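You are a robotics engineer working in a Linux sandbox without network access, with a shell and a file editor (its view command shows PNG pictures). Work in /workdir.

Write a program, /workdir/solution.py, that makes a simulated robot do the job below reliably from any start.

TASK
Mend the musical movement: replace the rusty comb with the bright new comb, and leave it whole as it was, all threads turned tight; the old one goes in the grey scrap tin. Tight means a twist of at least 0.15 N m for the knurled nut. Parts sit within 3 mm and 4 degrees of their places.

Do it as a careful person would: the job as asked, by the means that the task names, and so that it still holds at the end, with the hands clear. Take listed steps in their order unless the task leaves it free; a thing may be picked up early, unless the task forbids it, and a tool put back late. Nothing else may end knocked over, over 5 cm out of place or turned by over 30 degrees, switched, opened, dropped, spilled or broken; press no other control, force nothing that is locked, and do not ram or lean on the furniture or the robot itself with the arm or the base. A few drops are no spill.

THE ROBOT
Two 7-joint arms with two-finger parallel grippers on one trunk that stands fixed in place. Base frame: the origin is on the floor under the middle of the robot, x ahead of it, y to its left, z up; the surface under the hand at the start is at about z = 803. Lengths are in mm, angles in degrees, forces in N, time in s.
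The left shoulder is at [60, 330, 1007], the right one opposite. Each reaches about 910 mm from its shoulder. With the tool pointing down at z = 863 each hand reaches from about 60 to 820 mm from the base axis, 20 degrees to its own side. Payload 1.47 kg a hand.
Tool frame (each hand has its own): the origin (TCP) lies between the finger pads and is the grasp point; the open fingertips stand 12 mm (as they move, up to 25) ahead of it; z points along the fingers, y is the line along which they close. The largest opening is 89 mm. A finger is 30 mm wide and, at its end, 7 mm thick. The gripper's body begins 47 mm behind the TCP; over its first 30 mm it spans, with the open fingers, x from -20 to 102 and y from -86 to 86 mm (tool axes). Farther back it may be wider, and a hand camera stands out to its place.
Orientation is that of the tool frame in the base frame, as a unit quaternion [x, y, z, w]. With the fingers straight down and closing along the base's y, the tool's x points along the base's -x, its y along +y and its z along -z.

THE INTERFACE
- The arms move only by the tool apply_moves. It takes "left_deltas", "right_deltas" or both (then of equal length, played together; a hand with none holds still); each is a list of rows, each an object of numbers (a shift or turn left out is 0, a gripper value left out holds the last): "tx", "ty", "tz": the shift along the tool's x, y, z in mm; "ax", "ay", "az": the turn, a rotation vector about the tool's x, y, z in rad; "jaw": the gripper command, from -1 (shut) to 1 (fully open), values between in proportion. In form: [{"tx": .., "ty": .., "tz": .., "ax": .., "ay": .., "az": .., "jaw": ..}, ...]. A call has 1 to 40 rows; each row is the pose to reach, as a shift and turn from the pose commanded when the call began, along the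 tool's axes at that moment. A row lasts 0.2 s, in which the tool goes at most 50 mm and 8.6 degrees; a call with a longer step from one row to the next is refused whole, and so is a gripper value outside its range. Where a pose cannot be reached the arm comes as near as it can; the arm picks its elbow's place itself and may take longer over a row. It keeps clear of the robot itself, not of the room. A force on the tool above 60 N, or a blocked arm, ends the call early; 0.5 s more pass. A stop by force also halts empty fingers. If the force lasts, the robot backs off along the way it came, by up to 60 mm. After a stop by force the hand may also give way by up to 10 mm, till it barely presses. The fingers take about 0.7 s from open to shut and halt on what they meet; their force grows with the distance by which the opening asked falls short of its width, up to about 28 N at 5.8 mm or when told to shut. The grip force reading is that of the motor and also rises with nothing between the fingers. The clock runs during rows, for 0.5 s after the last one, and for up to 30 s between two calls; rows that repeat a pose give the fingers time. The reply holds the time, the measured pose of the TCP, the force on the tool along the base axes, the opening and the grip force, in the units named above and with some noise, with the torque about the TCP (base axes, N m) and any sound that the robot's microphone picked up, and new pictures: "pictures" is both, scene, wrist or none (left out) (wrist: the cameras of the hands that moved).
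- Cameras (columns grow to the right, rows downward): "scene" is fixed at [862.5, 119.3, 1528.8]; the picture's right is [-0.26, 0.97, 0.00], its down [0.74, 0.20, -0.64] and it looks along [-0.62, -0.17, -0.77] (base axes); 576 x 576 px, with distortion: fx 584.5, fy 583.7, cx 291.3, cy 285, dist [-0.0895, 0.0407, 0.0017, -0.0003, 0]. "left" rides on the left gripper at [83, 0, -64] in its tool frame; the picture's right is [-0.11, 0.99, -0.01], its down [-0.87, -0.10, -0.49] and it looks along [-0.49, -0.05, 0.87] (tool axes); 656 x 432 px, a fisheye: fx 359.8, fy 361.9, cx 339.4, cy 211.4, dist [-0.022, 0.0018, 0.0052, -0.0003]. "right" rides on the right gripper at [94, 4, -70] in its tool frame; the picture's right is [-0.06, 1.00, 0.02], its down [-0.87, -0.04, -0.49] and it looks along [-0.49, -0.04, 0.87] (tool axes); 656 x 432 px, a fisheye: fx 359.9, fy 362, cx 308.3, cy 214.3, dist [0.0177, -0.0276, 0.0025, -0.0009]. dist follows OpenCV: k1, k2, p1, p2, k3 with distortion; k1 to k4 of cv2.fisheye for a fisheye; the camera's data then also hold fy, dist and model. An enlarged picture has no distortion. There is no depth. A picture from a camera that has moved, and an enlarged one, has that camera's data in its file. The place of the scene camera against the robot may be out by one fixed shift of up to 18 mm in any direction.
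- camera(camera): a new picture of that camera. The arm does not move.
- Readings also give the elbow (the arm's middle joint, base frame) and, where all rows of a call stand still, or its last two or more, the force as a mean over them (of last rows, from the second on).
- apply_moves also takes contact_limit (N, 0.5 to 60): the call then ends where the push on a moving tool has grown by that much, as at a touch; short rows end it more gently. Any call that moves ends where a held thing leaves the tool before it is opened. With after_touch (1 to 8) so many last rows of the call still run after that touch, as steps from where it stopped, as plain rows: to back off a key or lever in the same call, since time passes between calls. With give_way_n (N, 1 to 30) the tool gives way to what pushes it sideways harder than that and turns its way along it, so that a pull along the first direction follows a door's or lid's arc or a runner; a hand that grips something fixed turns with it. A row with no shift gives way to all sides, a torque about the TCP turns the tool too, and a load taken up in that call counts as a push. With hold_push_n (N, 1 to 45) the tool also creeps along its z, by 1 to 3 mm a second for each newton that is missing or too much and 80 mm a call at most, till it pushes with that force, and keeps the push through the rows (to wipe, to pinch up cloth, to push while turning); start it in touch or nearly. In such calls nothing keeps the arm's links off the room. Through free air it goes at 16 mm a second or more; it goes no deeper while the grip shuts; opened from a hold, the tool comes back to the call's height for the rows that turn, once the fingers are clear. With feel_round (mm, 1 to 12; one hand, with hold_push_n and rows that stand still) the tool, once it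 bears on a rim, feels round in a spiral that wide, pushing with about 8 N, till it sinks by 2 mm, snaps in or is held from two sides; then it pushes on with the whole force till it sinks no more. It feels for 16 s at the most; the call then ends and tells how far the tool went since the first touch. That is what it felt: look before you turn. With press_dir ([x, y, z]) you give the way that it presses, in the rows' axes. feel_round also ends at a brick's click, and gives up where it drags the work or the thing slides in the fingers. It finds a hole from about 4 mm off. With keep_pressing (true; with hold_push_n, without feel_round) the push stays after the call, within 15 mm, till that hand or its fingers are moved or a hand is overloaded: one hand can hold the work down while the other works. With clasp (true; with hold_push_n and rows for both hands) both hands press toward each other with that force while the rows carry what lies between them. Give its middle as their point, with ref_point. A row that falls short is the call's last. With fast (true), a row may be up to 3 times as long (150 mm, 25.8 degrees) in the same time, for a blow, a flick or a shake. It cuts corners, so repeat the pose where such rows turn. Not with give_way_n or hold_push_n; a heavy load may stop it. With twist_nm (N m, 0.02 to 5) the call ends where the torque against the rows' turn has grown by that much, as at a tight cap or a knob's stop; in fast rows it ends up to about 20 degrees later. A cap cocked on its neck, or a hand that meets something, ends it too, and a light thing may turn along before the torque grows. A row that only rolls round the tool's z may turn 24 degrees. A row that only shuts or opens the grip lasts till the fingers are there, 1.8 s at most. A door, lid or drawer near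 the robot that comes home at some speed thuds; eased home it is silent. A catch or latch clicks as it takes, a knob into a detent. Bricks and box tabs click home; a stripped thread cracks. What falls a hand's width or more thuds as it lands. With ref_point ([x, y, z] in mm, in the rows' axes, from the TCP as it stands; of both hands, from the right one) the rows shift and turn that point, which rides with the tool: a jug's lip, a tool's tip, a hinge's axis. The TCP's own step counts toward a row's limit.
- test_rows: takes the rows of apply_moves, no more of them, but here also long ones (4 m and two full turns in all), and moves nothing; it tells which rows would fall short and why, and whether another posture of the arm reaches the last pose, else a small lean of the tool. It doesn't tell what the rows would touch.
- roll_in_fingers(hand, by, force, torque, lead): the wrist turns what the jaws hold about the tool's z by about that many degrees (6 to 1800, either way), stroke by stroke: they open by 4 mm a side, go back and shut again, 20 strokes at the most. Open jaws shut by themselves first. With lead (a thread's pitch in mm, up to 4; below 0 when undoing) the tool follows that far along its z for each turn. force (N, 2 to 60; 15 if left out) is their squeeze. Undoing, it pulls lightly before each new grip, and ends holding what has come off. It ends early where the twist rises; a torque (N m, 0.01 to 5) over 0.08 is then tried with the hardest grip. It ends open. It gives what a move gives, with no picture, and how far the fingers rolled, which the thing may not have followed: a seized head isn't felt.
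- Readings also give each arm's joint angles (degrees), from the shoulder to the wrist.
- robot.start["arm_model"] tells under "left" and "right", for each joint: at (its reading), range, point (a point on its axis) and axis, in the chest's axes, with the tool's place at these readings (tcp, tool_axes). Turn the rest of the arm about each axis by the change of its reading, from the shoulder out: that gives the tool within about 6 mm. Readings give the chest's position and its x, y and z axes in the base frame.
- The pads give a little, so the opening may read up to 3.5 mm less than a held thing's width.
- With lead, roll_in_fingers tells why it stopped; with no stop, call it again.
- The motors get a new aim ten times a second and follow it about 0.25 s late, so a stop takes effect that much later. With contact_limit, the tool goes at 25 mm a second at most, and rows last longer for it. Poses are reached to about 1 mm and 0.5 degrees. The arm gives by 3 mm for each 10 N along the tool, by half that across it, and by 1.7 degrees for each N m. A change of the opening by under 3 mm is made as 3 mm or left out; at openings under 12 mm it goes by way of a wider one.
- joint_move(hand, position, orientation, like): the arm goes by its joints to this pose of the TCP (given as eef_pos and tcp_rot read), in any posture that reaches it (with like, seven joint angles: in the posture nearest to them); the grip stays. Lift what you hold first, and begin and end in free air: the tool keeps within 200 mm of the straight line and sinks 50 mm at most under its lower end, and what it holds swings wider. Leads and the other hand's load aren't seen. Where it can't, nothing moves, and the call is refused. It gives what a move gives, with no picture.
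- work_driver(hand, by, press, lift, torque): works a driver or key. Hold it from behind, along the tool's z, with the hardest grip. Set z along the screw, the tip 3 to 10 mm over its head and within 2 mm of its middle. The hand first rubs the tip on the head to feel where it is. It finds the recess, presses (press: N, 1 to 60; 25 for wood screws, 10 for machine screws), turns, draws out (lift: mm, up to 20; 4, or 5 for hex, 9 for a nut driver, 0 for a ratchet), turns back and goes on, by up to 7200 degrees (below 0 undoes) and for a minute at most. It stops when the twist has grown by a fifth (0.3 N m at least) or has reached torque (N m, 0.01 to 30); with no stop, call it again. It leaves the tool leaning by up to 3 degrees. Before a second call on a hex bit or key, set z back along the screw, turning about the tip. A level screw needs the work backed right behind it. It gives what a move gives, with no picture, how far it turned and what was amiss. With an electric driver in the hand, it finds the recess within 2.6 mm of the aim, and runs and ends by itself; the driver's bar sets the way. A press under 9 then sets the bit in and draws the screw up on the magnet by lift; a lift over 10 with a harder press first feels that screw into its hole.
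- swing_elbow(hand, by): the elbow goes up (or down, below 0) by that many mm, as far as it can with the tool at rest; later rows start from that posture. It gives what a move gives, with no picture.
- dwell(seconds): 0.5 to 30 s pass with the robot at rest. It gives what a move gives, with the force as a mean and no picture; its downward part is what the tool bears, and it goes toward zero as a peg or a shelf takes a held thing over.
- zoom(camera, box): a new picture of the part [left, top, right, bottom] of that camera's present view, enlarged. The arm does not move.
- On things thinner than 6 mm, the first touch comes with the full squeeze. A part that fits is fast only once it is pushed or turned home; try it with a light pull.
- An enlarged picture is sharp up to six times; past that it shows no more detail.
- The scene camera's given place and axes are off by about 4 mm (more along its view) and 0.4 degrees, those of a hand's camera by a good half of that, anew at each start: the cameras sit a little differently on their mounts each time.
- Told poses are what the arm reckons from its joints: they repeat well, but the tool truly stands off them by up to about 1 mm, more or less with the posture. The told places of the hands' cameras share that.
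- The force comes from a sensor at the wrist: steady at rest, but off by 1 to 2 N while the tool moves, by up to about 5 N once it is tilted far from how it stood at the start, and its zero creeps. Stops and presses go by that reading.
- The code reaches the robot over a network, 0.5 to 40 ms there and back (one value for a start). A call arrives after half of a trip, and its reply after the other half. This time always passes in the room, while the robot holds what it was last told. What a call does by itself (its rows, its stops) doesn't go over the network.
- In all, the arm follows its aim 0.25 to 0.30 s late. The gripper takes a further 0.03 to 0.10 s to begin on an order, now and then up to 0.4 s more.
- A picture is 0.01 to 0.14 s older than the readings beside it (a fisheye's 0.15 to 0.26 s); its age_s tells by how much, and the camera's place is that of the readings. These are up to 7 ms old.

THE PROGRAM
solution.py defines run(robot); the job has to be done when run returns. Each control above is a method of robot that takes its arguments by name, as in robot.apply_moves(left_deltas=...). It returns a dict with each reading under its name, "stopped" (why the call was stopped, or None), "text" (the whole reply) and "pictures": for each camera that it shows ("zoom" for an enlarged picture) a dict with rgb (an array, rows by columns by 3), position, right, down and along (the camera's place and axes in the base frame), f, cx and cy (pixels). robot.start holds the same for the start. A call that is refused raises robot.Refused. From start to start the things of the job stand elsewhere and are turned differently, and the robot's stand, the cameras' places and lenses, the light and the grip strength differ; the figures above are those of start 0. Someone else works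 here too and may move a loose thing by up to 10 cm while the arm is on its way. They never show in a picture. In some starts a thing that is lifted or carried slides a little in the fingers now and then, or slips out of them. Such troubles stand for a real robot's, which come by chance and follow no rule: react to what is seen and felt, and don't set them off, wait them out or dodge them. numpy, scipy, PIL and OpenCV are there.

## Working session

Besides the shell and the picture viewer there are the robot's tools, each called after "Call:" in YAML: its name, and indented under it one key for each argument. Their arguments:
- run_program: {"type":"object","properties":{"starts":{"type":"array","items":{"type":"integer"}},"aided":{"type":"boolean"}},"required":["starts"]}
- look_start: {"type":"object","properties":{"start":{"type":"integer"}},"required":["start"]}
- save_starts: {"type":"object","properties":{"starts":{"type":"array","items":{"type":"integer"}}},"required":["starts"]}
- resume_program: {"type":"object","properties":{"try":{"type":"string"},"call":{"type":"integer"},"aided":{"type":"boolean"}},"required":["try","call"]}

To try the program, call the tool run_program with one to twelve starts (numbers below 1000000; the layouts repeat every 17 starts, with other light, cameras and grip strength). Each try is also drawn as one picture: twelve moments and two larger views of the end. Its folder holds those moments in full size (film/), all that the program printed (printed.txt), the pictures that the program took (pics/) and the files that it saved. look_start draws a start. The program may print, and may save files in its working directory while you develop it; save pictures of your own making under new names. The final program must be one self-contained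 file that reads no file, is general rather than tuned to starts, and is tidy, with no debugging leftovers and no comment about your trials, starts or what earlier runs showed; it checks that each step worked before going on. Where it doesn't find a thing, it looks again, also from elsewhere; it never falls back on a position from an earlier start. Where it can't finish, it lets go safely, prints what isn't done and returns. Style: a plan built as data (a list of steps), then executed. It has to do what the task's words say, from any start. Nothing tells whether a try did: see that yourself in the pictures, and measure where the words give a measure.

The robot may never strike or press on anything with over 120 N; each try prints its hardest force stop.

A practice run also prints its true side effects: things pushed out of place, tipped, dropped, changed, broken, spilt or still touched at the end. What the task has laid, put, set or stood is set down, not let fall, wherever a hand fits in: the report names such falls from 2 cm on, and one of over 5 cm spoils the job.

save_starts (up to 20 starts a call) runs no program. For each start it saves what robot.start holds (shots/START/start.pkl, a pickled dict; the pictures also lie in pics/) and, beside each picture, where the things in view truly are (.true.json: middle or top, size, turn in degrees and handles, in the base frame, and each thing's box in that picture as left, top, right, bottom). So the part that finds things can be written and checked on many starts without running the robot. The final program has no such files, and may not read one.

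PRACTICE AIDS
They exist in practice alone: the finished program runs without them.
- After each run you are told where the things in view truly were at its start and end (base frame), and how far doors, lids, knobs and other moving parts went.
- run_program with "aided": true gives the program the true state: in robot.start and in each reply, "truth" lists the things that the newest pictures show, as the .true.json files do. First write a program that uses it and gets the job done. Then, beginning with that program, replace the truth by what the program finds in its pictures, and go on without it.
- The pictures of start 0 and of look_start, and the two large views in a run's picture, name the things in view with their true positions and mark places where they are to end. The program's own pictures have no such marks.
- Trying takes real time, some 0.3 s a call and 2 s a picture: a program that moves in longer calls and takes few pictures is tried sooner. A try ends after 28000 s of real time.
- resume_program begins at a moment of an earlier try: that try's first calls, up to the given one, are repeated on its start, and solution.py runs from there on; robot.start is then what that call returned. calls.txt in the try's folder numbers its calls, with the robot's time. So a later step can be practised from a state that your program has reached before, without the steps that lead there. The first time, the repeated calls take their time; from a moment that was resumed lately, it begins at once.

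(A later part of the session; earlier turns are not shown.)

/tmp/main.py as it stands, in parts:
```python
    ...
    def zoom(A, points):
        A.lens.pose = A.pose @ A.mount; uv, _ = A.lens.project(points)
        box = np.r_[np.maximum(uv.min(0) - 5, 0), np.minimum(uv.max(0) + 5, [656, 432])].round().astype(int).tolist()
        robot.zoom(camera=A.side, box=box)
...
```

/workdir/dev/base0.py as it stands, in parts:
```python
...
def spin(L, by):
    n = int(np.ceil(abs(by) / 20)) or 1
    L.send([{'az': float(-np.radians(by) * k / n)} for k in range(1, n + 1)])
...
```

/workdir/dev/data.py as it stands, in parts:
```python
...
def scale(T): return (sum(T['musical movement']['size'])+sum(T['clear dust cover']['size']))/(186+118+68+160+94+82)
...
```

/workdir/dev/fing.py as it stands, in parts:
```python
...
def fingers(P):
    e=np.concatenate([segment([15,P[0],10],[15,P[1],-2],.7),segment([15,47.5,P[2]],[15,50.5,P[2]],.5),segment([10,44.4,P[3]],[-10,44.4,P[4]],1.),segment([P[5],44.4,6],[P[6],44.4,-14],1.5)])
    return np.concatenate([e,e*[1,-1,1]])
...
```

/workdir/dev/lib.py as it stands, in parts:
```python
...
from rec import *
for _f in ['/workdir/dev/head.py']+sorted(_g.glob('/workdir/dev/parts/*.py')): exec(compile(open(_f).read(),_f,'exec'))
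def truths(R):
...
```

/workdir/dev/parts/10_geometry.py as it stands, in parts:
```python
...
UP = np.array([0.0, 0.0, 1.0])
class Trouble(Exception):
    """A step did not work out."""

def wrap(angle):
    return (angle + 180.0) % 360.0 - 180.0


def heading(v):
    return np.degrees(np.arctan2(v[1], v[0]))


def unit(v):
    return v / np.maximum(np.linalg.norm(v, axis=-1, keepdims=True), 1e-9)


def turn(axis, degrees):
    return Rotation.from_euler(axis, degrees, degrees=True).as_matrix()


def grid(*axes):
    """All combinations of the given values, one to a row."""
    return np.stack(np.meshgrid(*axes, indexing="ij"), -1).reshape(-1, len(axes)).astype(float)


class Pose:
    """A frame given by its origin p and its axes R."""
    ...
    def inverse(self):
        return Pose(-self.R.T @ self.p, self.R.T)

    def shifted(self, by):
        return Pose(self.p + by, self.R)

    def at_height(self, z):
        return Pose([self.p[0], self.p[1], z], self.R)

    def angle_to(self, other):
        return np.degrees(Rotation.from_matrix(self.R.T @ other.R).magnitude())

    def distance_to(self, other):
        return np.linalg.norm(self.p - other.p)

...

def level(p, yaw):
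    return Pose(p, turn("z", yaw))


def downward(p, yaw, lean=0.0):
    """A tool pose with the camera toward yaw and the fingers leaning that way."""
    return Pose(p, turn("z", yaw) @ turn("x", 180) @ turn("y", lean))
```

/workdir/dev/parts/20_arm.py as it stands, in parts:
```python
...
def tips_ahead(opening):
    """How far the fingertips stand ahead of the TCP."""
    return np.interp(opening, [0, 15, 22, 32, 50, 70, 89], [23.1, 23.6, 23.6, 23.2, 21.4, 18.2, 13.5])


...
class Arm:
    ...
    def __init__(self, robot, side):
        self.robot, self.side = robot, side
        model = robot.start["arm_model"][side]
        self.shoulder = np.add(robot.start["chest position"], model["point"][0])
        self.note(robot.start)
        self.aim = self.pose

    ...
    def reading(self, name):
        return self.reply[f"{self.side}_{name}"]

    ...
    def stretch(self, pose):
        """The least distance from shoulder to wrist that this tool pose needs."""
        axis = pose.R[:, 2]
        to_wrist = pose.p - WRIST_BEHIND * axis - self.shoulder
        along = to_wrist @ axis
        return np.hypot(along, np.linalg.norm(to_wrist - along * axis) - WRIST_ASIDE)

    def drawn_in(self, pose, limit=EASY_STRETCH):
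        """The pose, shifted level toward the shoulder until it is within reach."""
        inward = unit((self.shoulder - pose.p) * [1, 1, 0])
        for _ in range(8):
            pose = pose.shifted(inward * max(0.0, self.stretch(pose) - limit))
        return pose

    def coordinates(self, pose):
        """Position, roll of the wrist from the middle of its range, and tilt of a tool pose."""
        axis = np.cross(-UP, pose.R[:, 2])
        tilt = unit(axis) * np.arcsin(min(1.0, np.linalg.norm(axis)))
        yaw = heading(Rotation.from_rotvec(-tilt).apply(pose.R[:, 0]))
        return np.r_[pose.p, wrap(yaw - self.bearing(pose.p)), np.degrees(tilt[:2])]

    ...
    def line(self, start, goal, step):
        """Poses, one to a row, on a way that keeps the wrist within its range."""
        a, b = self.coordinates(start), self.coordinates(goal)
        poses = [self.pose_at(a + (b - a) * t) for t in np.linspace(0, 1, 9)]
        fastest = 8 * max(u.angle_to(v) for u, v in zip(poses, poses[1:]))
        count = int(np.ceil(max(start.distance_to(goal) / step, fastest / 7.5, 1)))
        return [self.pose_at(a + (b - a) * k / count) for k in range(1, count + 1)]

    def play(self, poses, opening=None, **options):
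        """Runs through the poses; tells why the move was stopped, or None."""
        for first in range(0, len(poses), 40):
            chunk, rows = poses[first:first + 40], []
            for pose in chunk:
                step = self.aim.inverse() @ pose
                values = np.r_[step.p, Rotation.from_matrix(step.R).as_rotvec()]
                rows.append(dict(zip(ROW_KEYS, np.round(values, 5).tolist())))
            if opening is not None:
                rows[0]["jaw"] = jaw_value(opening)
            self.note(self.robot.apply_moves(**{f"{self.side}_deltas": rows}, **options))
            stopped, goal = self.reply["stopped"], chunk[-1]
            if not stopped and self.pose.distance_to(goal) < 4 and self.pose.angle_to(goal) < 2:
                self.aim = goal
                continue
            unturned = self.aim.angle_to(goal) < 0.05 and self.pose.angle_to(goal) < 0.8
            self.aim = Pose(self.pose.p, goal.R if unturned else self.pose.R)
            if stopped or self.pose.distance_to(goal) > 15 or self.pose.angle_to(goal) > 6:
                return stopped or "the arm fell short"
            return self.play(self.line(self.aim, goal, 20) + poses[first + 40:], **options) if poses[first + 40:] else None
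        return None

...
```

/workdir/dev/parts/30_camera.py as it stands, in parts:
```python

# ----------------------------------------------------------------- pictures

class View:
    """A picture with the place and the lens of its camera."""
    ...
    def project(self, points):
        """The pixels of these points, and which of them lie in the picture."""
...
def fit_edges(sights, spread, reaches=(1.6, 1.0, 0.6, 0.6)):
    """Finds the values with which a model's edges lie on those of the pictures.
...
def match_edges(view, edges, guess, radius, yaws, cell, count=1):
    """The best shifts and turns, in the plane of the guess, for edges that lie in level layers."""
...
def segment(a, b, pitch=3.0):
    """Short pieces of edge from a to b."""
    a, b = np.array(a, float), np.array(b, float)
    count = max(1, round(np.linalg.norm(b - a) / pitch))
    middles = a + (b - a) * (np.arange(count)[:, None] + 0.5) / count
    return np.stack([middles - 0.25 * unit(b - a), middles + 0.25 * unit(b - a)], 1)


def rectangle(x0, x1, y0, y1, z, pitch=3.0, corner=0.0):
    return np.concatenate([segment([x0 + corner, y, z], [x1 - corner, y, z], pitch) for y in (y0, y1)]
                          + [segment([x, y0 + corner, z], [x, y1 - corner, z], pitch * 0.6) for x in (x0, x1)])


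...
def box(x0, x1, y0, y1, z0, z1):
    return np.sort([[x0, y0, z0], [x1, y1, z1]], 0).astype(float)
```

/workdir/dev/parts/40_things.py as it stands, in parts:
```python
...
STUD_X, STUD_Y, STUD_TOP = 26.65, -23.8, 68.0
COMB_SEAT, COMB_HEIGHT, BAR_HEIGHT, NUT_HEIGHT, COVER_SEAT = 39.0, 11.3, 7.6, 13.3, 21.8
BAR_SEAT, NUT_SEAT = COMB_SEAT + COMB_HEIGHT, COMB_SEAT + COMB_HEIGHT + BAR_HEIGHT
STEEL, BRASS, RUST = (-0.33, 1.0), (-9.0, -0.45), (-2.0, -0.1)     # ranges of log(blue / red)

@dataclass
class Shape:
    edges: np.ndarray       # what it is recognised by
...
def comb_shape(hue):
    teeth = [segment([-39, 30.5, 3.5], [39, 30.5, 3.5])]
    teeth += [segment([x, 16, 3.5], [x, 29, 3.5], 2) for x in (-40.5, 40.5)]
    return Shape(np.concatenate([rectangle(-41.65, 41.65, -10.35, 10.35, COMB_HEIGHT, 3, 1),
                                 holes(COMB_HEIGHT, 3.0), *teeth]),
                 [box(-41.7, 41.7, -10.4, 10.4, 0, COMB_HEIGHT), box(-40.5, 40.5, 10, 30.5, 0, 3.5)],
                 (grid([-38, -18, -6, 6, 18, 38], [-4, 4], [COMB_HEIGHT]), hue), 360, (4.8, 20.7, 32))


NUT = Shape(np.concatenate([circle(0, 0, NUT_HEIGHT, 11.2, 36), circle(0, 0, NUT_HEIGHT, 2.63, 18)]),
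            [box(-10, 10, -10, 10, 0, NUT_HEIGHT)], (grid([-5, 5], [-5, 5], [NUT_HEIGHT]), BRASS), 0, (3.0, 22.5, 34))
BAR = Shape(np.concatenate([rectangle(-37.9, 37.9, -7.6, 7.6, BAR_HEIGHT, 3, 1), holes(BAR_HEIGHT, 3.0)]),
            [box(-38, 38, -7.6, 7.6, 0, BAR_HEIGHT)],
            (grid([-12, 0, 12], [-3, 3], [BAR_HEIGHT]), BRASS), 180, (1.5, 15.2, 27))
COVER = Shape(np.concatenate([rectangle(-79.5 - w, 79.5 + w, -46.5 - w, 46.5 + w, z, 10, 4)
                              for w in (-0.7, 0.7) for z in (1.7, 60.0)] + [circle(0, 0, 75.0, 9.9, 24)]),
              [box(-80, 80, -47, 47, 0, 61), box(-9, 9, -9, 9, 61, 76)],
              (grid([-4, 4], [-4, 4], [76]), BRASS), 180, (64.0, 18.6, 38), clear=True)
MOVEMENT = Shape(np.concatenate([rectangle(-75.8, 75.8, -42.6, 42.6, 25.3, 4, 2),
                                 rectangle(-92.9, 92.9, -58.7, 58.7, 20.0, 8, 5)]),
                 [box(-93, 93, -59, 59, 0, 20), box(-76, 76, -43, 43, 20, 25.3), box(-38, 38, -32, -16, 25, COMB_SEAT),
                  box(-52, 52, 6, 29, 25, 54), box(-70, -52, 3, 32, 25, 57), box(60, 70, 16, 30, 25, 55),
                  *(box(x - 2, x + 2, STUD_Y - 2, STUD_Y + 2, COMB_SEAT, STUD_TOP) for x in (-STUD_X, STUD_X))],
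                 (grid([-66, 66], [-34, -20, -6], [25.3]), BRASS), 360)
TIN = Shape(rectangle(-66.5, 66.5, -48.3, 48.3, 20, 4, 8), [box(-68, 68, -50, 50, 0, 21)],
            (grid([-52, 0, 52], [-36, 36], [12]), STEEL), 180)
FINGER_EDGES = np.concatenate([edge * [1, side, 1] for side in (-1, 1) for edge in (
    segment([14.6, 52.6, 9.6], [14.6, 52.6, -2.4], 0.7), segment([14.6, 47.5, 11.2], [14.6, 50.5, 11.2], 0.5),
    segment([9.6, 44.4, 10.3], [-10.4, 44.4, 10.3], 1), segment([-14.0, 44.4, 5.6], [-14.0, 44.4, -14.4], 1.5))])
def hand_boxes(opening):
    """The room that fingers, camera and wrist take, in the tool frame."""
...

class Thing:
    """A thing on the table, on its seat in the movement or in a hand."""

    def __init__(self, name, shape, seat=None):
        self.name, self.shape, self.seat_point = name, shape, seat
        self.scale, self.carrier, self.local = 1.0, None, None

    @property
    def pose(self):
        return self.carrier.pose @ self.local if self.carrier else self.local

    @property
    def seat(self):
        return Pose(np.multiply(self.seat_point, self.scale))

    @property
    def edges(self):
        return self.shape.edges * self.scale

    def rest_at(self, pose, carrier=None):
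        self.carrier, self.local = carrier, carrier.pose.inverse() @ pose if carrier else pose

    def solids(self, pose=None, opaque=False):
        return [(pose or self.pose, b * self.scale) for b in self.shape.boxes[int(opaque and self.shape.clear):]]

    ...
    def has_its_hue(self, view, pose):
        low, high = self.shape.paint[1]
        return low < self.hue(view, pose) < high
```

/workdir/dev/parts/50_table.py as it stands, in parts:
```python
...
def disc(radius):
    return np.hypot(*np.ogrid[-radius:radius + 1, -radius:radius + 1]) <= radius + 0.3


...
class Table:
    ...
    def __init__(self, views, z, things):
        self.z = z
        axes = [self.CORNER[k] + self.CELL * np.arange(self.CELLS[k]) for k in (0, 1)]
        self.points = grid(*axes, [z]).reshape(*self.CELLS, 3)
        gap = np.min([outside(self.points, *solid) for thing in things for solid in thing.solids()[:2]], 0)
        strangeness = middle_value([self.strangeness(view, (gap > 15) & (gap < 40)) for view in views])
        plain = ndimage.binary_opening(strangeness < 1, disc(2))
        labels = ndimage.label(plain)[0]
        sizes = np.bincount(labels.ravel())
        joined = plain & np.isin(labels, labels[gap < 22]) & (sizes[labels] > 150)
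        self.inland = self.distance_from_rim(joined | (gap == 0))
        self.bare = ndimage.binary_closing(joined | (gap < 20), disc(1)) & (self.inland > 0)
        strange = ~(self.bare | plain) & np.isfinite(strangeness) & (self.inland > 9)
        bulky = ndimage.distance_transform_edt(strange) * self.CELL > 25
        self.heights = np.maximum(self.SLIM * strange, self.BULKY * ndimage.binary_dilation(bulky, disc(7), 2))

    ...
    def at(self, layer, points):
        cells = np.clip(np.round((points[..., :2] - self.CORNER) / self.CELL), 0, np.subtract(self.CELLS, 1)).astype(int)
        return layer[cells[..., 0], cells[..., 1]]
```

View /workdir/dev/v.png

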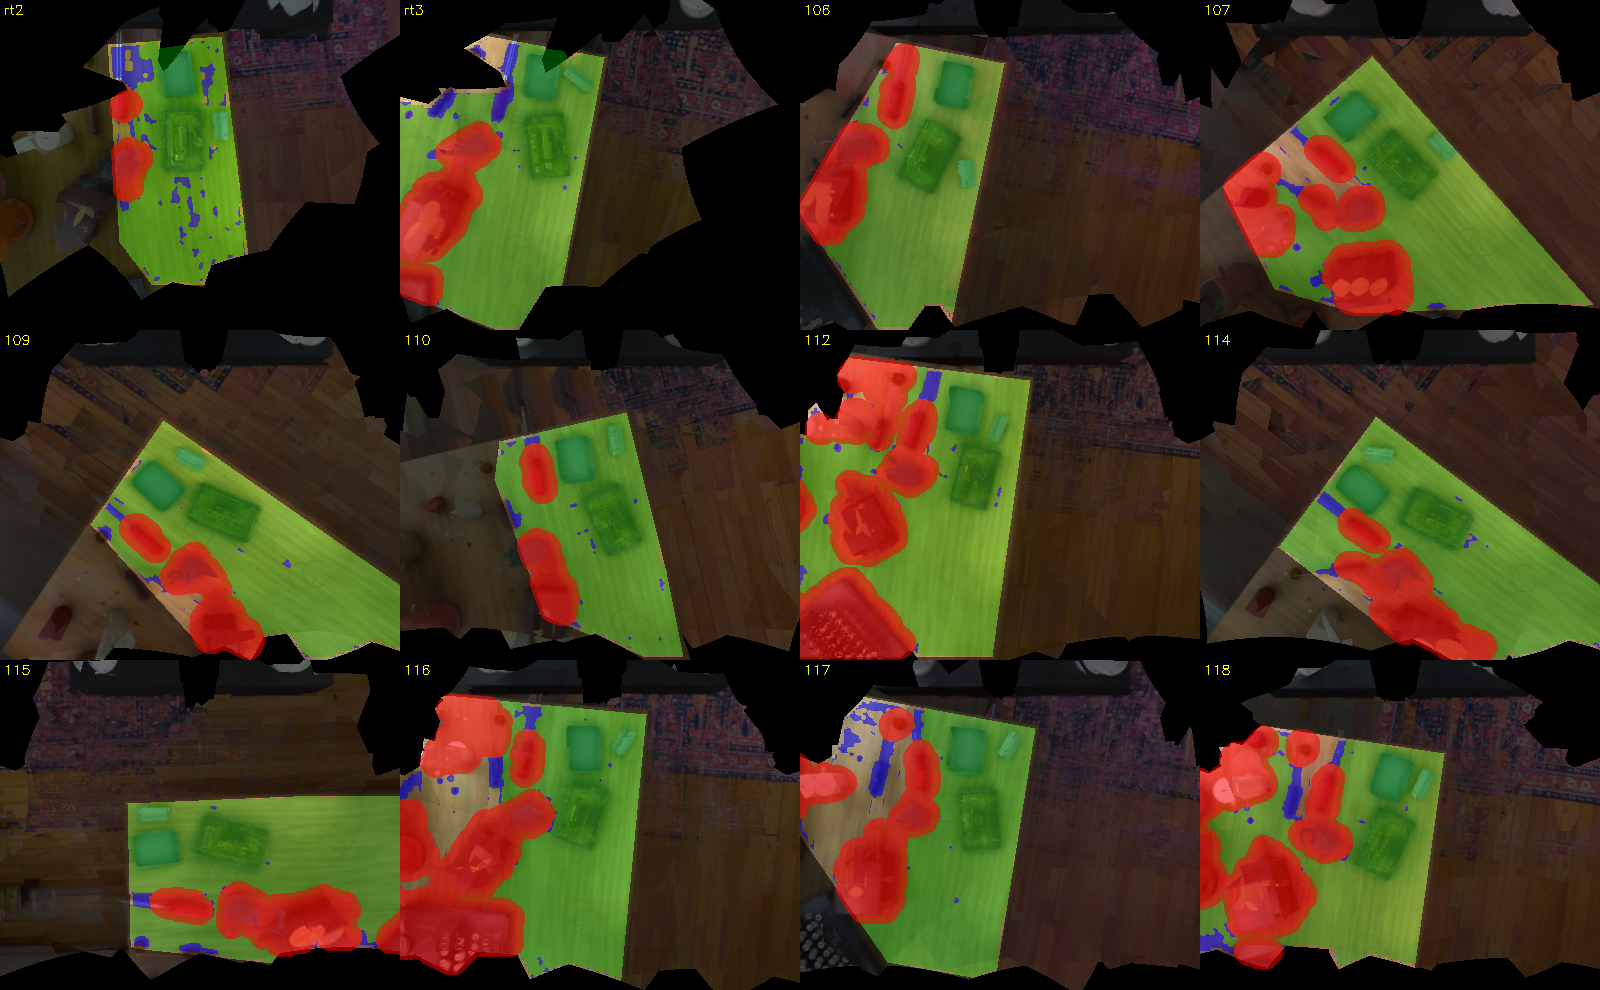

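```bash
cd /workdir/dev && python3 - <<'E'
s=open('parts/50_table.py').read()
s=s.replace('''        self.bare = ndimage.binary_closing(joined | (gap < 20), disc(1)) & (self.inland > 0)
        strange = ~(self.bare | plain) & np.isfinite(strangeness) & (self.inland > 9)
        bulky = ndimage.distance_transform_edt(strange) * self.CELL > 25
''','''        known = np.isfinite(strangeness) & (self.inland > 9)
        doubtful = known & ~plain & (gap > 20)
        strange = ndimage.binary_dilation(doubtful & (strangeness > 1.7), iterations=12, mask=doubtful)
        self.bare = known & ~strange & (ndimage.binary_dilation(joined, disc(4)) | (gap <= 20))
        bulky = ndimage.distance_transform_edt(strange) * self.CELL > 27
''')
s+='''
    def relief(self, things, margin):
        """The height of all that stands on the table, each thing widened by the margin."""
        relief = (self.z + self.heights).astype(np.float32)
        for frame, limits in (solid for thing in things for solid in thing.solids()):
            corners = frame(grid(*(limits + np.outer([-margin, margin], [1, 1, 0])).T))
            outline = cv2.convexHull(np.round((corners[:, 1::-1] - self.CORNER[::-1]) / self.CELL).astype(np.int32))
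            relief = np.maximum(relief, cv2.fillConvexPoly(np.zeros_like(relief), outline, corners[:, 2].max()))
        return relief

    def clearance(self, relief, points):
        return np.min(points[:, 2] - self.at(relief, points))
'''
open('parts/50_table.py','w').write(s)

s=open('parts/40_things.py').read()
a=s.index('FINGER_EDGES'); b=s.index('class Thing')
hand=s[a:b]; s=s[:a].rstrip()+'\n\n\n'+s[b:]
s=s.replace("self.scale, self.carrier, self.local = 1.0, None, None","self.scale, self.carrier, self.local = np.ones(3), None, None")
open('parts/40_things.py','w').write(s)
s=open('parts/30_camera.py').read()
s+='''

def lattice(limits, pitch):
    """Points that fill a box."""
    return grid(*(np.linspace(a, b, int(np.ceil((b - a) / pitch)) + 1) for a, b in limits.T))
'''
open('parts/30_camera.py','w').write(s)
open('/tmp/hand.txt','w').write(hand)
E
git mv 2>/dev/null; rm parts/20_arm.py
cat > parts/35_arm.py <<'E'


# --------------------------------------------------------------------- arms

FULL_OPENING = 89.0
WRIST_BEHIND, WRIST_ASIDE = 247.0, 76.0     # from the TCP to the middle of the wrist
EASY_STRETCH, FULL_STRETCH = 630.0, 640.0   # from the shoulder to the middle of the wrist
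FULL_ROLL = 160.0
ROW_KEYS = ("tx", "ty", "tz", "ax", "ay", "az")
E
cat /tmp/hand.txt >> parts/35_arm.py
cat >> parts/35_arm.py <<'E'
def tips_ahead(opening):
    """How far the fingertips stand ahead of the TCP."""
    return np.interp(opening, [0, 15, 22, 32, 50, 70, 89], [23.1, 23.6, 23.6, 23.2, 21.4, 17.8, 12.0])


class Arm:
    """One arm with its camera, moved by poses in the base frame."""

    def __init__(self, robot, side):
        self.robot, self.side = robot, side
        self.shoulder = np.add(robot.start["chest position"], robot.start["arm_model"][side]["point"][0])
        self.outward = np.sign(self.shoulder[1])
        self.note(robot.start)
        self.aim, self.held, self.resting = self.pose, None, False
        self.lens = View(robot.start["pictures"][side])
        self.lens.pose = self.pose.inverse() @ self.lens.pose
        self.lens_error = np.zeros(3)

    def note(self, reply):
        self.reply = reply
        self.pose = Pose(self.reading("eef_pos"), Rotation.from_quat(self.reading("tcp_rot")).as_matrix())
        self.opening = self.reading("opening")

    def reading(self, name):
        return self.reply[f"{self.side}_{name}"]

    def bearing(self, p):
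        return heading(np.subtract(p[:2], self.shoulder[:2]))

    def stretch(self, pose):
        """The least distance from shoulder to wrist that this tool pose needs."""
        axis = pose.R[:, 2]
        to_wrist = pose.p - WRIST_BEHIND * axis - self.shoulder
        return np.hypot(to_wrist @ axis, np.linalg.norm(np.cross(to_wrist, axis), axis=-1) - WRIST_ASIDE)

    def drawn_in(self, pose, limit=EASY_STRETCH):
        """The pose, shifted level toward the shoulder until it is within reach."""
        inward = unit((self.shoulder - pose.p) * [1, 1, 0])
        for _ in range(8):
            pose = pose.shifted(inward * max(0.0, self.stretch(pose) - limit))
        return pose

    def coordinates(self, pose):
        """Position, roll of the wrist from the middle of its range, and tilt of a tool pose."""
        axis = np.cross(-UP, pose.R[:, 2])
        tilt = unit(axis) * np.arcsin(min(1.0, np.linalg.norm(axis)))
        yaw = heading(Rotation.from_rotvec(-tilt).apply(pose.R[:, 0]))
        return np.r_[pose.p, wrap(yaw - self.bearing(pose.p)), np.degrees(tilt[:2])]

    def pose_at(self, c):
        tilt = Rotation.from_rotvec([c[4], c[5], 0], degrees=True).as_matrix()
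        return Pose(c[:3], tilt @ downward(c[:3], c[3] + self.bearing(c)).R)

    def roll(self, pose):
        return self.coordinates(pose)[3]

    def line(self, start, goal, step):
        """Poses, one to a row, on a way that keeps the wrist within its range."""
        a, b = self.coordinates(start), self.coordinates(goal)
        poses = [self.pose_at(a + (b - a) * t) for t in np.linspace(0, 1, 7)]
        fastest = 6 * max(u.angle_to(v) for u, v in zip(poses, poses[1:]))
        count = int(np.ceil(max(start.distance_to(goal) / step, fastest / 7.5, 1)))
        return [self.pose_at(a + (b - a) * k / count) for k in range(1, count + 1)]

    def play(self, poses, opening=None, **options):
        """Runs through the poses; tells why the move was stopped, or None."""
        for first in range(0, len(poses), 40):
            chunk, rows = poses[first:first + 40], []
            for pose in chunk:
                step = self.aim.inverse() @ pose
                values = np.r_[step.p, Rotation.from_matrix(step.R).as_rotvec()]
                rows.append(dict(zip(ROW_KEYS, np.round(values, 5).tolist())))
            if opening is not None:
                rows[0]["jaw"] = float(np.clip(2 * opening / FULL_OPENING - 1, -1, 1))
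            self.note(self.robot.apply_moves(**{f"{self.side}_deltas": rows}, **options))
            stopped, goal = self.reply["stopped"], chunk[-1]
            if not stopped and (self.pose.distance_to(goal) > 8 or self.pose.angle_to(goal) > 4):
                stopped = "the arm fell short"
            unturned = self.aim.angle_to(goal) < 0.05 and self.pose.angle_to(goal) < 0.8
            self.aim = Pose(self.pose.p, goal.R if unturned else self.pose.R) if stopped else goal
            self.check_grip()
            if stopped:
                return stopped
        return None

    def check_grip(self):
        if self.held and self.opening < 0.5 * self.held.width:
            raise Trouble(f"the {self.held.name} slipped out of the fingers")

    def follow(self, poses, **options):
        stopped = self.play(poses, **options)
        if stopped:
            raise Trouble(f"the {self.side} arm was stopped: {stopped}")

    def move(self, goal, step=35.0, **options):
        self.follow(self.line(self.aim, goal, step) + [goal], **options)

    def feel(self, shift, limit, step=2.0):
        """Shifts the tool until it meets something; tells whether it did."""
        return bool(self.play(self.line(self.aim, self.aim.shifted(shift), step), contact_limit=limit))

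    def set_jaws(self, opening):
        self.play([self.aim], opening)

    def settle(self, goal):
        """Trims the pose until the fingertips stand where they should."""
        tips = [0, 0, 20]
        for _ in range(3):
            error = goal(tips) - self.pose(tips)
            if np.linalg.norm(error * [1, 1, 0.5]) < 0.3:
                break
            self.follow([self.aim.shifted(error)] * 2)

    def view_of(self, picture):
        hand = [(self.pose, limits + [[-1], [1]]) for limits in hand_boxes(self.opening)]
        return View(picture, self.pose.R @ self.lens_error, hand)

    def look(self, points=None):
        """A picture of the hand's camera, enlarged around these points."""
        if points is None:
            return self.view_of(self.robot.camera(camera=self.side)["pictures"][self.side])
        pixels = self.lens.project(self.pose.inverse()(points))[0]
        low = np.clip(pixels.min(0) - 8, 0, self.lens.size - 110)
        high = np.clip(pixels.max(0) + 8, low + 110, self.lens.size)
        frame = np.r_[low, high].round().astype(int).tolist()
        return self.view_of(self.robot.zoom(camera=self.side, box=frame)["pictures"]["zoom"])

    def calibrate(self, views):
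        """Finds where the camera truly sits from where it sees the open fingers."""
        trials = []
        for guess in grid([-2, 2], [0], [-4, 0, 4]):
            shift, share = fit_edges(lambda d: [(View.bare(v), v.hand[0][0](FINGER_EDGES - guess - d), ()) for v in views],
                                     [3, 3, 3], (4, 2.5, 1.5, 0.8, 0.6))
            trials.append((share, guess + shift))
        share, shift = max(trials, key=lambda trial: trial[0])
        if share < 0.55:
            raise Trouble(f"the {self.side} camera does not show its fingers clearly")
        self.lens_error = self.lens_error + shift
        for view in views:
            view.pose = view.pose.shifted(view.hand[0][0].R @ shift)
E
python3 - <<'E'
import re
p='/workdir/dev/parts/'
s=open(p+'35_arm.py').read()
a=s.index('    def view_of'); b=s.index('    def look')
s=s[:a]+'''    def view_of(self, picture):
        hand = [(self.pose, limits + [[-1], [1]]) for limits in hand_boxes(self.opening)]
        return View(picture, self.pose.R @ self.lens_error, hand)

'''+s[b:]
a=s.index('    def calibrate')
s=s[:a]+'''    def calibrate(self, views, poses):
        """Finds where the camera truly sits from where it sees the open fingers."""
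        whole, trials = [View(view.picture) for view in views], []
        for guess in grid([-2, 2], [0], [-4, 0, 4]):
            shift, share = fit_edges(lambda d: [(v, pose(FINGER_EDGES - guess - d), ()) for v, pose in zip(whole, poses)],
                                     [3, 3, 3], (4, 2.5, 1.5, 0.8, 0.6))
            trials.append((share, guess + shift))
        share, self.lens_error = max(trials, key=first)
        if share < 0.55:
            raise Trouble(f"the {self.side} camera does not show its fingers clearly")
        return [View(view.picture, pose.R @ self.lens_error, view.hand) for view, pose in zip(views, poses)]
'''
s=s.replace("for first in range(0, len(poses), 40):\n            chunk, rows = poses[first:first + 40], []","for begin in range(0, len(poses), 40):\n            chunk, rows = poses[begin:begin + 40], []")
open(p+'35_arm.py','w').write(s)
s=open(p+'10_geometry.py').read()
s=s.replace('def wrap(angle):','def first(entry):\n    return entry[0]\n\n\ndef wrap(angle):')
s=s.replace('''def level(p, yaw):''','''def nudge(values):
    """A small shift and turn, the turn as a rotation vector in degrees."""
    return Pose(values[:3], Rotation.from_rotvec(values[3:6], degrees=True).as_matrix())


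def level(p, yaw):''')
open(p+'10_geometry.py','w').write(s)
s=open(p+'40_things.py').read()
s=s.replace('''    def rest_at(''','''    @property
    def width(self):
        return self.shape.grip[1] * self.scale[1]

    @property
    def limits(self):
        corners = np.concatenate(self.shape.boxes) * self.scale
        return np.array([corners.min(0), corners.max(0)])

    def rest_at(''')
open(p+'40_things.py','w').write(s)
E
```

```text
(no output)
```

```bash
cd /workdir/dev && cat > parts/60_bench.py <<'E'


# ---------------------------------------------------------- what lies where

ROUGH_TABLE_HEIGHT = 803.0
GOOD_FIT = 0.55
# How far a guess may be off: x, y, z, three turns, size and width.
LYING = (2, 2, 0.3, 0.1, 0.1, 2, 0.002, 0)
SEATED = (0.3, 0.3, 0.3, 0.1, 0.1, 0.3, 0.002, 0)
THREADED = (0.2, 0.2, 2, 0.1, 0.1, 0, 0, 0)
HELD = (2, 0.6, 1, 1, 3, 1, 0, 0)
UNMEASURED = (3, 3, 0.2, 0, 0, 2, 0.02, 0)
TIN_UNMEASURED = (5, 5, 8, 0, 0, 3, 0.03, 0.03)


class Bench:
    """The things of the job, kept up to date from pictures."""

    def __init__(self):
        self.movement, self.tin = Thing("movement", MOVEMENT), Thing("scrap tin", TIN)
        self.parts = {part.name: part for part in (
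            Thing("cover", COVER, (0, 0, COVER_SEAT)),
            Thing("first nut", NUT, (STUD_X, STUD_Y, NUT_SEAT)),
            Thing("second nut", NUT, (-STUD_X, STUD_Y, NUT_SEAT)),
            Thing("clamp bar", BAR, (0, STUD_Y, BAR_SEAT)),
            Thing("rusty comb", comb_shape(RUST), (0, STUD_Y, COMB_SEAT)),
            Thing("new comb", comb_shape(STEEL), (0, STUD_Y, COMB_SEAT)))}
        for part in self.parts.values():
            if part.name != "new comb":
                part.carrier, part.local = self.movement, part.seat
        self.table = None

    @property
    def things(self):
        return [t for t in (self.movement, self.tin, *self.parts.values())
                if t.local and (t.carrier is not self.movement or self.movement.local)]

    def carried_by(self, thing):
        return [part for part in self.parts.values() if part.carrier is thing]

    def relief(self, margin, without=None):
        return self.table.relief([t for t in self.things if t is not without and not isinstance(t.carrier, Arm)], margin)

    def resize(self, scale):
        self.movement.scale = np.ones(3) * scale
        for part in self.parts.values():
            part.scale = self.movement.scale
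            if part.carrier is self.movement:
                part.local = part.seat

    def outline(self, thing):
        """The level edges of a thing, in its frame; the movement is seen together with its parts."""
        parts = self.carried_by(thing) if thing is self.movement else []
        return np.concatenate([thing.edges] + [part.local(part.edges[::2]) for part in parts])

    def stud_edges(self, eye):
        """The comb's block and the sides of the studs, as seen from a point in the movement's frame."""
        edges = [rectangle(-37.9, 37.9, STUD_Y - 8.1, STUD_Y + 8.1, COMB_SEAT, 4, 1)]
        for x in (-STUD_X, STUD_X):
            foot = np.array([x, STUD_Y, COMB_SEAT + 2])
            side = 2.35 * unit(np.cross(UP, eye - foot))
            if np.linalg.norm((eye - foot)[:2]) > 40:
                edges += [segment(foot + s, foot + s + 24 * UP, 2) for s in (side, -side)]
        return np.concatenate(edges) * self.movement.scale

    def fit(self, views, thing, guess, spread, reaches=(1.6, 1.0, 0.6, 0.6)):
        """How well the thing fits near a guess, with its pose and the change of its size."""
        family = [thing, *self.carried_by(thing)]
        solids = thing.solids(guess, True) + [s for part in family[1:] for s in part.solids(guess @ part.local, True)]
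        solids += [s for other in self.things if other not in (*family, self.tin) for s in other.solids(opaque=True)]
        edges = self.outline(thing)
        if thing is self.movement:
            edges = np.concatenate([edges, self.stud_edges(guess.inverse()(views[0].pose.p))])
        pivot = Pose(UP * (thing.shape.grip[0] + 6 if thing.shape.grip else 0))

        def posed(values):
            return guess @ pivot @ nudge(values) @ pivot.inverse(), 1 + values[6] + values[7] * np.array([0, 1, 0])

        def sights(values):
            pose, growth = posed(values)
            return [(view, pose(edges * growth), solids) for view in views]

        values, share = fit_edges(sights, spread, reaches)
        return (share, *posed(values))

    def candidates(self, view, thing, guess, radius, turns, cell, count):
        """Likely poses of a thing within a radius and a turn of the guess, with their scores."""
        edges = self.outline(thing)
        step = np.degrees(1.6 * cell / np.abs(edges[..., 0]).max())
        turns = min(turns, thing.shape.period / 2)
        yaws = np.linspace(-turns, turns, 2 * int(np.ceil(turns / step)) + 1)
        matches = match_edges(view, edges[::1 + len(edges) // 150], guess, radius, yaws, cell, 4 * count)
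        others = [t for t in self.things if t is not thing and not t.carrier and t.shape.period == thing.shape.period]
        return [(score, pose) for score, pose in matches if thing.has_its_hue(view, pose)
                and all(pose.distance_to(other.pose) > 14 for other in others)][:count]

    def recognise(self, view, thing, guesses=None, radius=12.0, turns=10.0, spread=LYING):
        """Looks for a thing in a view; where it is found, its pose is brought up to date."""
        cell = 2.0 if thing is self.tin else max(0.5 if thing.shape is NUT else 0.8, radius / 120)
        reaches = (3, 2, 1.5) if thing is self.tin else (1.6, 1.0, 0.6, 0.6)
        found = [c for guess in guesses or [thing.pose] for c in self.candidates(view, thing, guess, radius, turns, cell, 4)]
        fits = [self.fit([view], thing, pose, spread, reaches) for score, pose in sorted(found, key=first)[-4:]
                if score > 0.75 * max(found, key=first)[0]]
        share, pose, _ = max(fits, key=first, default=(0, None, None))
        if share > GOOD_FIT:
            thing.rest_at(pose, thing.carrier)
        return share > GOOD_FIT

    def recognise_held(self, view, thing):
        """Finds how a thing sits in the fingers, where it may have slid and swung."""
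        hinge = thing.carrier.pose @ Pose([0, 0, 18])
        swung = [hinge @ nudge([0, 0, 0, 0, angle, 0]) @ hinge.inverse() @ thing.pose for angle in range(-36, 37, 6)]
        return (self.recognise(view, thing, None, 6, 3, HELD) or self.recognise(view, thing, swung, 14, 6, HELD))

    def recognise_seated(self, view, part):
        """Whether a part is seen on its seat in the movement."""
        seat = self.movement.pose @ part.seat
        if part.shape is NUT:
            share, pose, _ = max((self.fit([view], part, seat.shifted(UP * z), THREADED) for z in (0, 2, 4, 6)), key=first)
            seat = seat.at_height(pose.p[2])
        else:
            share, pose, _ = self.fit([view], part, seat, LYING if part.shape is COVER else SEATED)
            seat = level([*pose.p[:2], seat.p[2]], pose.yaw) if part.shape is COVER else seat
        there = share > GOOD_FIT and part.has_its_hue(view, pose)
        if there:
            part.rest_at(seat, self.movement)
        return there

    def discover(self, views, thing, z):
        """Takes the likeliest pose of a thing in views from high up; tells whether there is one."""
        cell = float(np.clip(thing.limits[1, 0] / 30, 1.2, 2.5))
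        found = [c for view in views for c in self.candidates(view, thing, Pose([*view.pose.p[:2], z]), 230, 180, cell, 2)]
        score, pose = max(found, key=first, default=(0, None))
        if score > 0.25:
            thing.rest_at(pose)
        return score > 0.25

    def measure_tin(self, views):
        """Sizes the tin in several views, which also tells the table's height."""
        _, pose, growth = self.fit(views, self.tin, self.tin.pose, TIN_UNMEASURED, (9, 6, 4, 3, 2))
        self.tin.rest_at(pose)
        self.tin.scale = self.tin.scale * growth
        return pose.p[2]

    def measure_movement(self, view):
        """Finds the movement's size and pose in a close view; tells whether it is there."""
        trials = []
        for scale in np.arange(0.92, 1.11, 0.02):
            self.resize(scale)
            trials += [(*c, scale) for c in self.candidates(view, self.movement, self.movement.pose, 20, 8, 1.2, 1)]
        _, guess, scale = max(trials, key=first, default=(0, self.movement.pose, 1.0))
        self.resize(scale)
        share, pose, growth = self.fit([view], self.movement, guess, UNMEASURED)
        self.resize(scale * growth if share > GOOD_FIT else 1.0)
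        self.movement.rest_at(pose)
        return share > GOOD_FIT

    # Goals are lists of an orientation, the points where it may be had, and their costs.

    def free_spots(self, thing):
        """Where a thing can stand on the bare table, with room for the fingers."""
        table = self.table
        taken = self.relief(0, thing) > table.z + 1
        room = ndimage.distance_transform_edt(~taken) * table.CELL
        firm = np.where(table.bare, table.inland, 0)
        points = table.points[::3, ::3][((room > 20) & (firm > 20))[::3, ::3]]
        away = np.linalg.norm(points - self.movement.pose([0, STUD_Y, 0]), axis=1)
        points, away = points[away < 400], away[away < 400]
        sole = thing.limits * [1, 1, 0]
        with_fingers = np.array([np.minimum(sole[0], [-18, -26, 0]), np.maximum(sole[1], [18, 26, 0])])
        goals = []
        for yaw in self.movement.pose.yaw + np.arange(0, 360, 15):
            R = turn("z", yaw)
            gap = table.at(room, points[:, None] + lattice(with_fingers, 12) @ R.T).min(1)
            rim = table.at(firm, points[:, None] + lattice(sole, 12) @ R.T).min(1)
            costs = 0.4 * away + 4 * np.maximum(0, 28 - gap) + 4 * np.maximum(0, 45 - rim)
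            good = (gap > 10) & (rim > 12)
            goals.append((R, points[good], costs[good]))
        return goals

    def seats(self, part):
        seat = self.movement.pose @ part.seat
        yaws = range(0, 360, 15) if part.shape is NUT else [0]
        return [(seat.R @ turn("z", yaw), seat.p[None], np.zeros(1)) for yaw in yaws]

    def spots_in_tin(self, comb):
        """Where a comb can lie in the tin, clear of its walls."""
        goals, inner = [], self.tin.limits[1, :2] - 6
        middles = grid(np.arange(-36, 37, 4), np.arange(-24, 25, 4), [3])
        for yaw in range(0, 360, 15):
            R = turn("z", yaw)
            half = np.abs(R) @ (comb.limits[1] - comb.limits[0]) / 2
            gap = (inner - np.abs(middles[:, :2]) - half[:2]).min(1)
            points = self.tin.pose(middles - R @ (comb.limits.mean(0) * [1, 1, 0]))
            goals.append((self.tin.pose.R @ R, points[gap > 7], 8 * (20 - gap[gap > 7])))
        return goals
E
cat > parts/70_reach.py <<'E'


# ------------------------------------------------------ choosing how to grip

def hand_points(opening, fingers=True):
    points = np.concatenate([lattice(limits, 13) for limits in hand_boxes(opening)])
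    return points[(points[:, 2] > -135) & (fingers | (points[:, 2] < -35))]


def grips(thing, leaning):
    """Tool poses, in a thing's frame, that grip it, each with its cost."""
    round_grip = thing.shape is NUT or thing.shape is COVER
    leans = (0, 15, 30, 42, 50) if thing.shape is COVER else (0, 15, -15, 30, -30) if leaning else (0,)
    options = []
    for yaw, lean in grid(np.arange(0, 360, 20 if round_grip else 180), leans):
        tool, low_side = downward([0, 0, 0], yaw, lean), -15 if lean >= 0 else 15
        low_corner = [low_side * max(0, 1 - abs(lean) / 35), 0, thing.shape.grip[0] * thing.scale[2]]
        shift = turn("z", yaw) @ low_corner - tool([low_side, 0, tips_ahead(thing.width)])
        options.append((abs(lean) * (2 if thing.shape is COVER else 30), tool.shifted(shift)))
    return options


def effort(arm, pose):
    """How awkward tool poses of one orientation are for an arm; infinite where it cannot work in them."""
    outward = unit((pose.p - arm.shoulder) * [1, 1, 0])
    roll = np.abs(wrap(pose.spin()[0] - heading(outward.T)))
    stretch = arm.stretch(pose.shifted(UP * 30))
    leans_back = outward @ pose.R[:, 2] < 0.6 * np.linalg.norm(pose.R[:2, 2]) - 0.3 * (pose.tilt < 11)
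    cost = 0.2 * roll + 3 * np.maximum(0, stretch - 600) + 2 * np.maximum(0, 300 - pose.p[..., 0]) + 300 * leans_back
    return np.where((stretch > FULL_STRETCH) | (roll > FULL_ROLL), np.inf, cost)


def choose(bench, thing, arms, grip_options, goals):
    """The best arm, grip and goal for moving a thing, or None."""
    relief, hand = bench.relief(8, thing), hand_points(thing.shape.grip[2], fingers=False)

    def crowding(tool):
        lack = 4 - bench.table.clearance(relief, tool(hand))
        return 300 + 5 * lack if lack > 0 else 0

    options = []
    for arm in arms:
        for cost, grip in grip_options:
            if thing.local and thing.carrier is not arm:
                cost = cost + effort(arm, thing.pose @ grip) + crowding(thing.pose @ grip)
            for R, points, costs in goals if np.isfinite(cost) else []:
                totals = cost + costs + effort(arm, Pose(points, R) @ grip)
                options += [(totals[i], arm, grip, Pose(points[i], R)) for i in np.argsort(totals)[:40:4]
                            if np.isfinite(totals[i])]
    best = (np.inf,)
    for cost, arm, grip, goal in sorted(options, key=first):
        if cost < best[0]:
            best = min(best, (cost + crowding(goal @ grip), arm, grip, goal), key=first)
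    return best[1:] or None
E
python3 - <<'E'
p='/workdir/dev/parts/'
s=open(p+'35_arm.py').read()
s=s.replace('''        axis = np.cross(-UP, pose.R[:, 2])
        tilt = unit(axis) * np.arcsin(min(1.0, np.linalg.norm(axis)))
        yaw = heading(Rotation.from_rotvec(-tilt).apply(pose.R[:, 0]))
        return np.r_[pose.p, wrap(yaw - self.bearing(pose.p)), np.degrees(tilt[:2])]
''','''        yaw, tilt = pose.spin()
        return np.r_[pose.p, wrap(yaw - self.bearing(pose.p)), tilt]
''')
open(p+'35_arm.py','w').write(s)
s=open(p+'10_geometry.py').read()
s=s.replace('''    @property
    def yaw(self):''','''    def spin(self):
        """A tool's orientation as a yaw while pointing down, followed by a tilt about a level axis."""
        axis = np.cross(-UP, self.R[:, 2])
        tilt = unit(axis) * np.arcsin(min(1.0, np.linalg.norm(axis)))
        return heading(Rotation.from_rotvec(-tilt).apply(self.R[:, 0])), np.degrees(tilt[:2])

    @property
    def yaw(self):''')
open(p+'10_geometry.py','w').write(s)
s=open(p+'40_things.py').read()
s=s.replace('(4.8, 20.7, 32)','(4.2, 20.7, 32)').replace('(1.5, 15.2, 27)','(1.0, 15.2, 27)').replace('@dataclass\n','@dataclass(eq=False)\n')
open(p+'40_things.py','w').write(s)
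E
```

```text
(no output)
```

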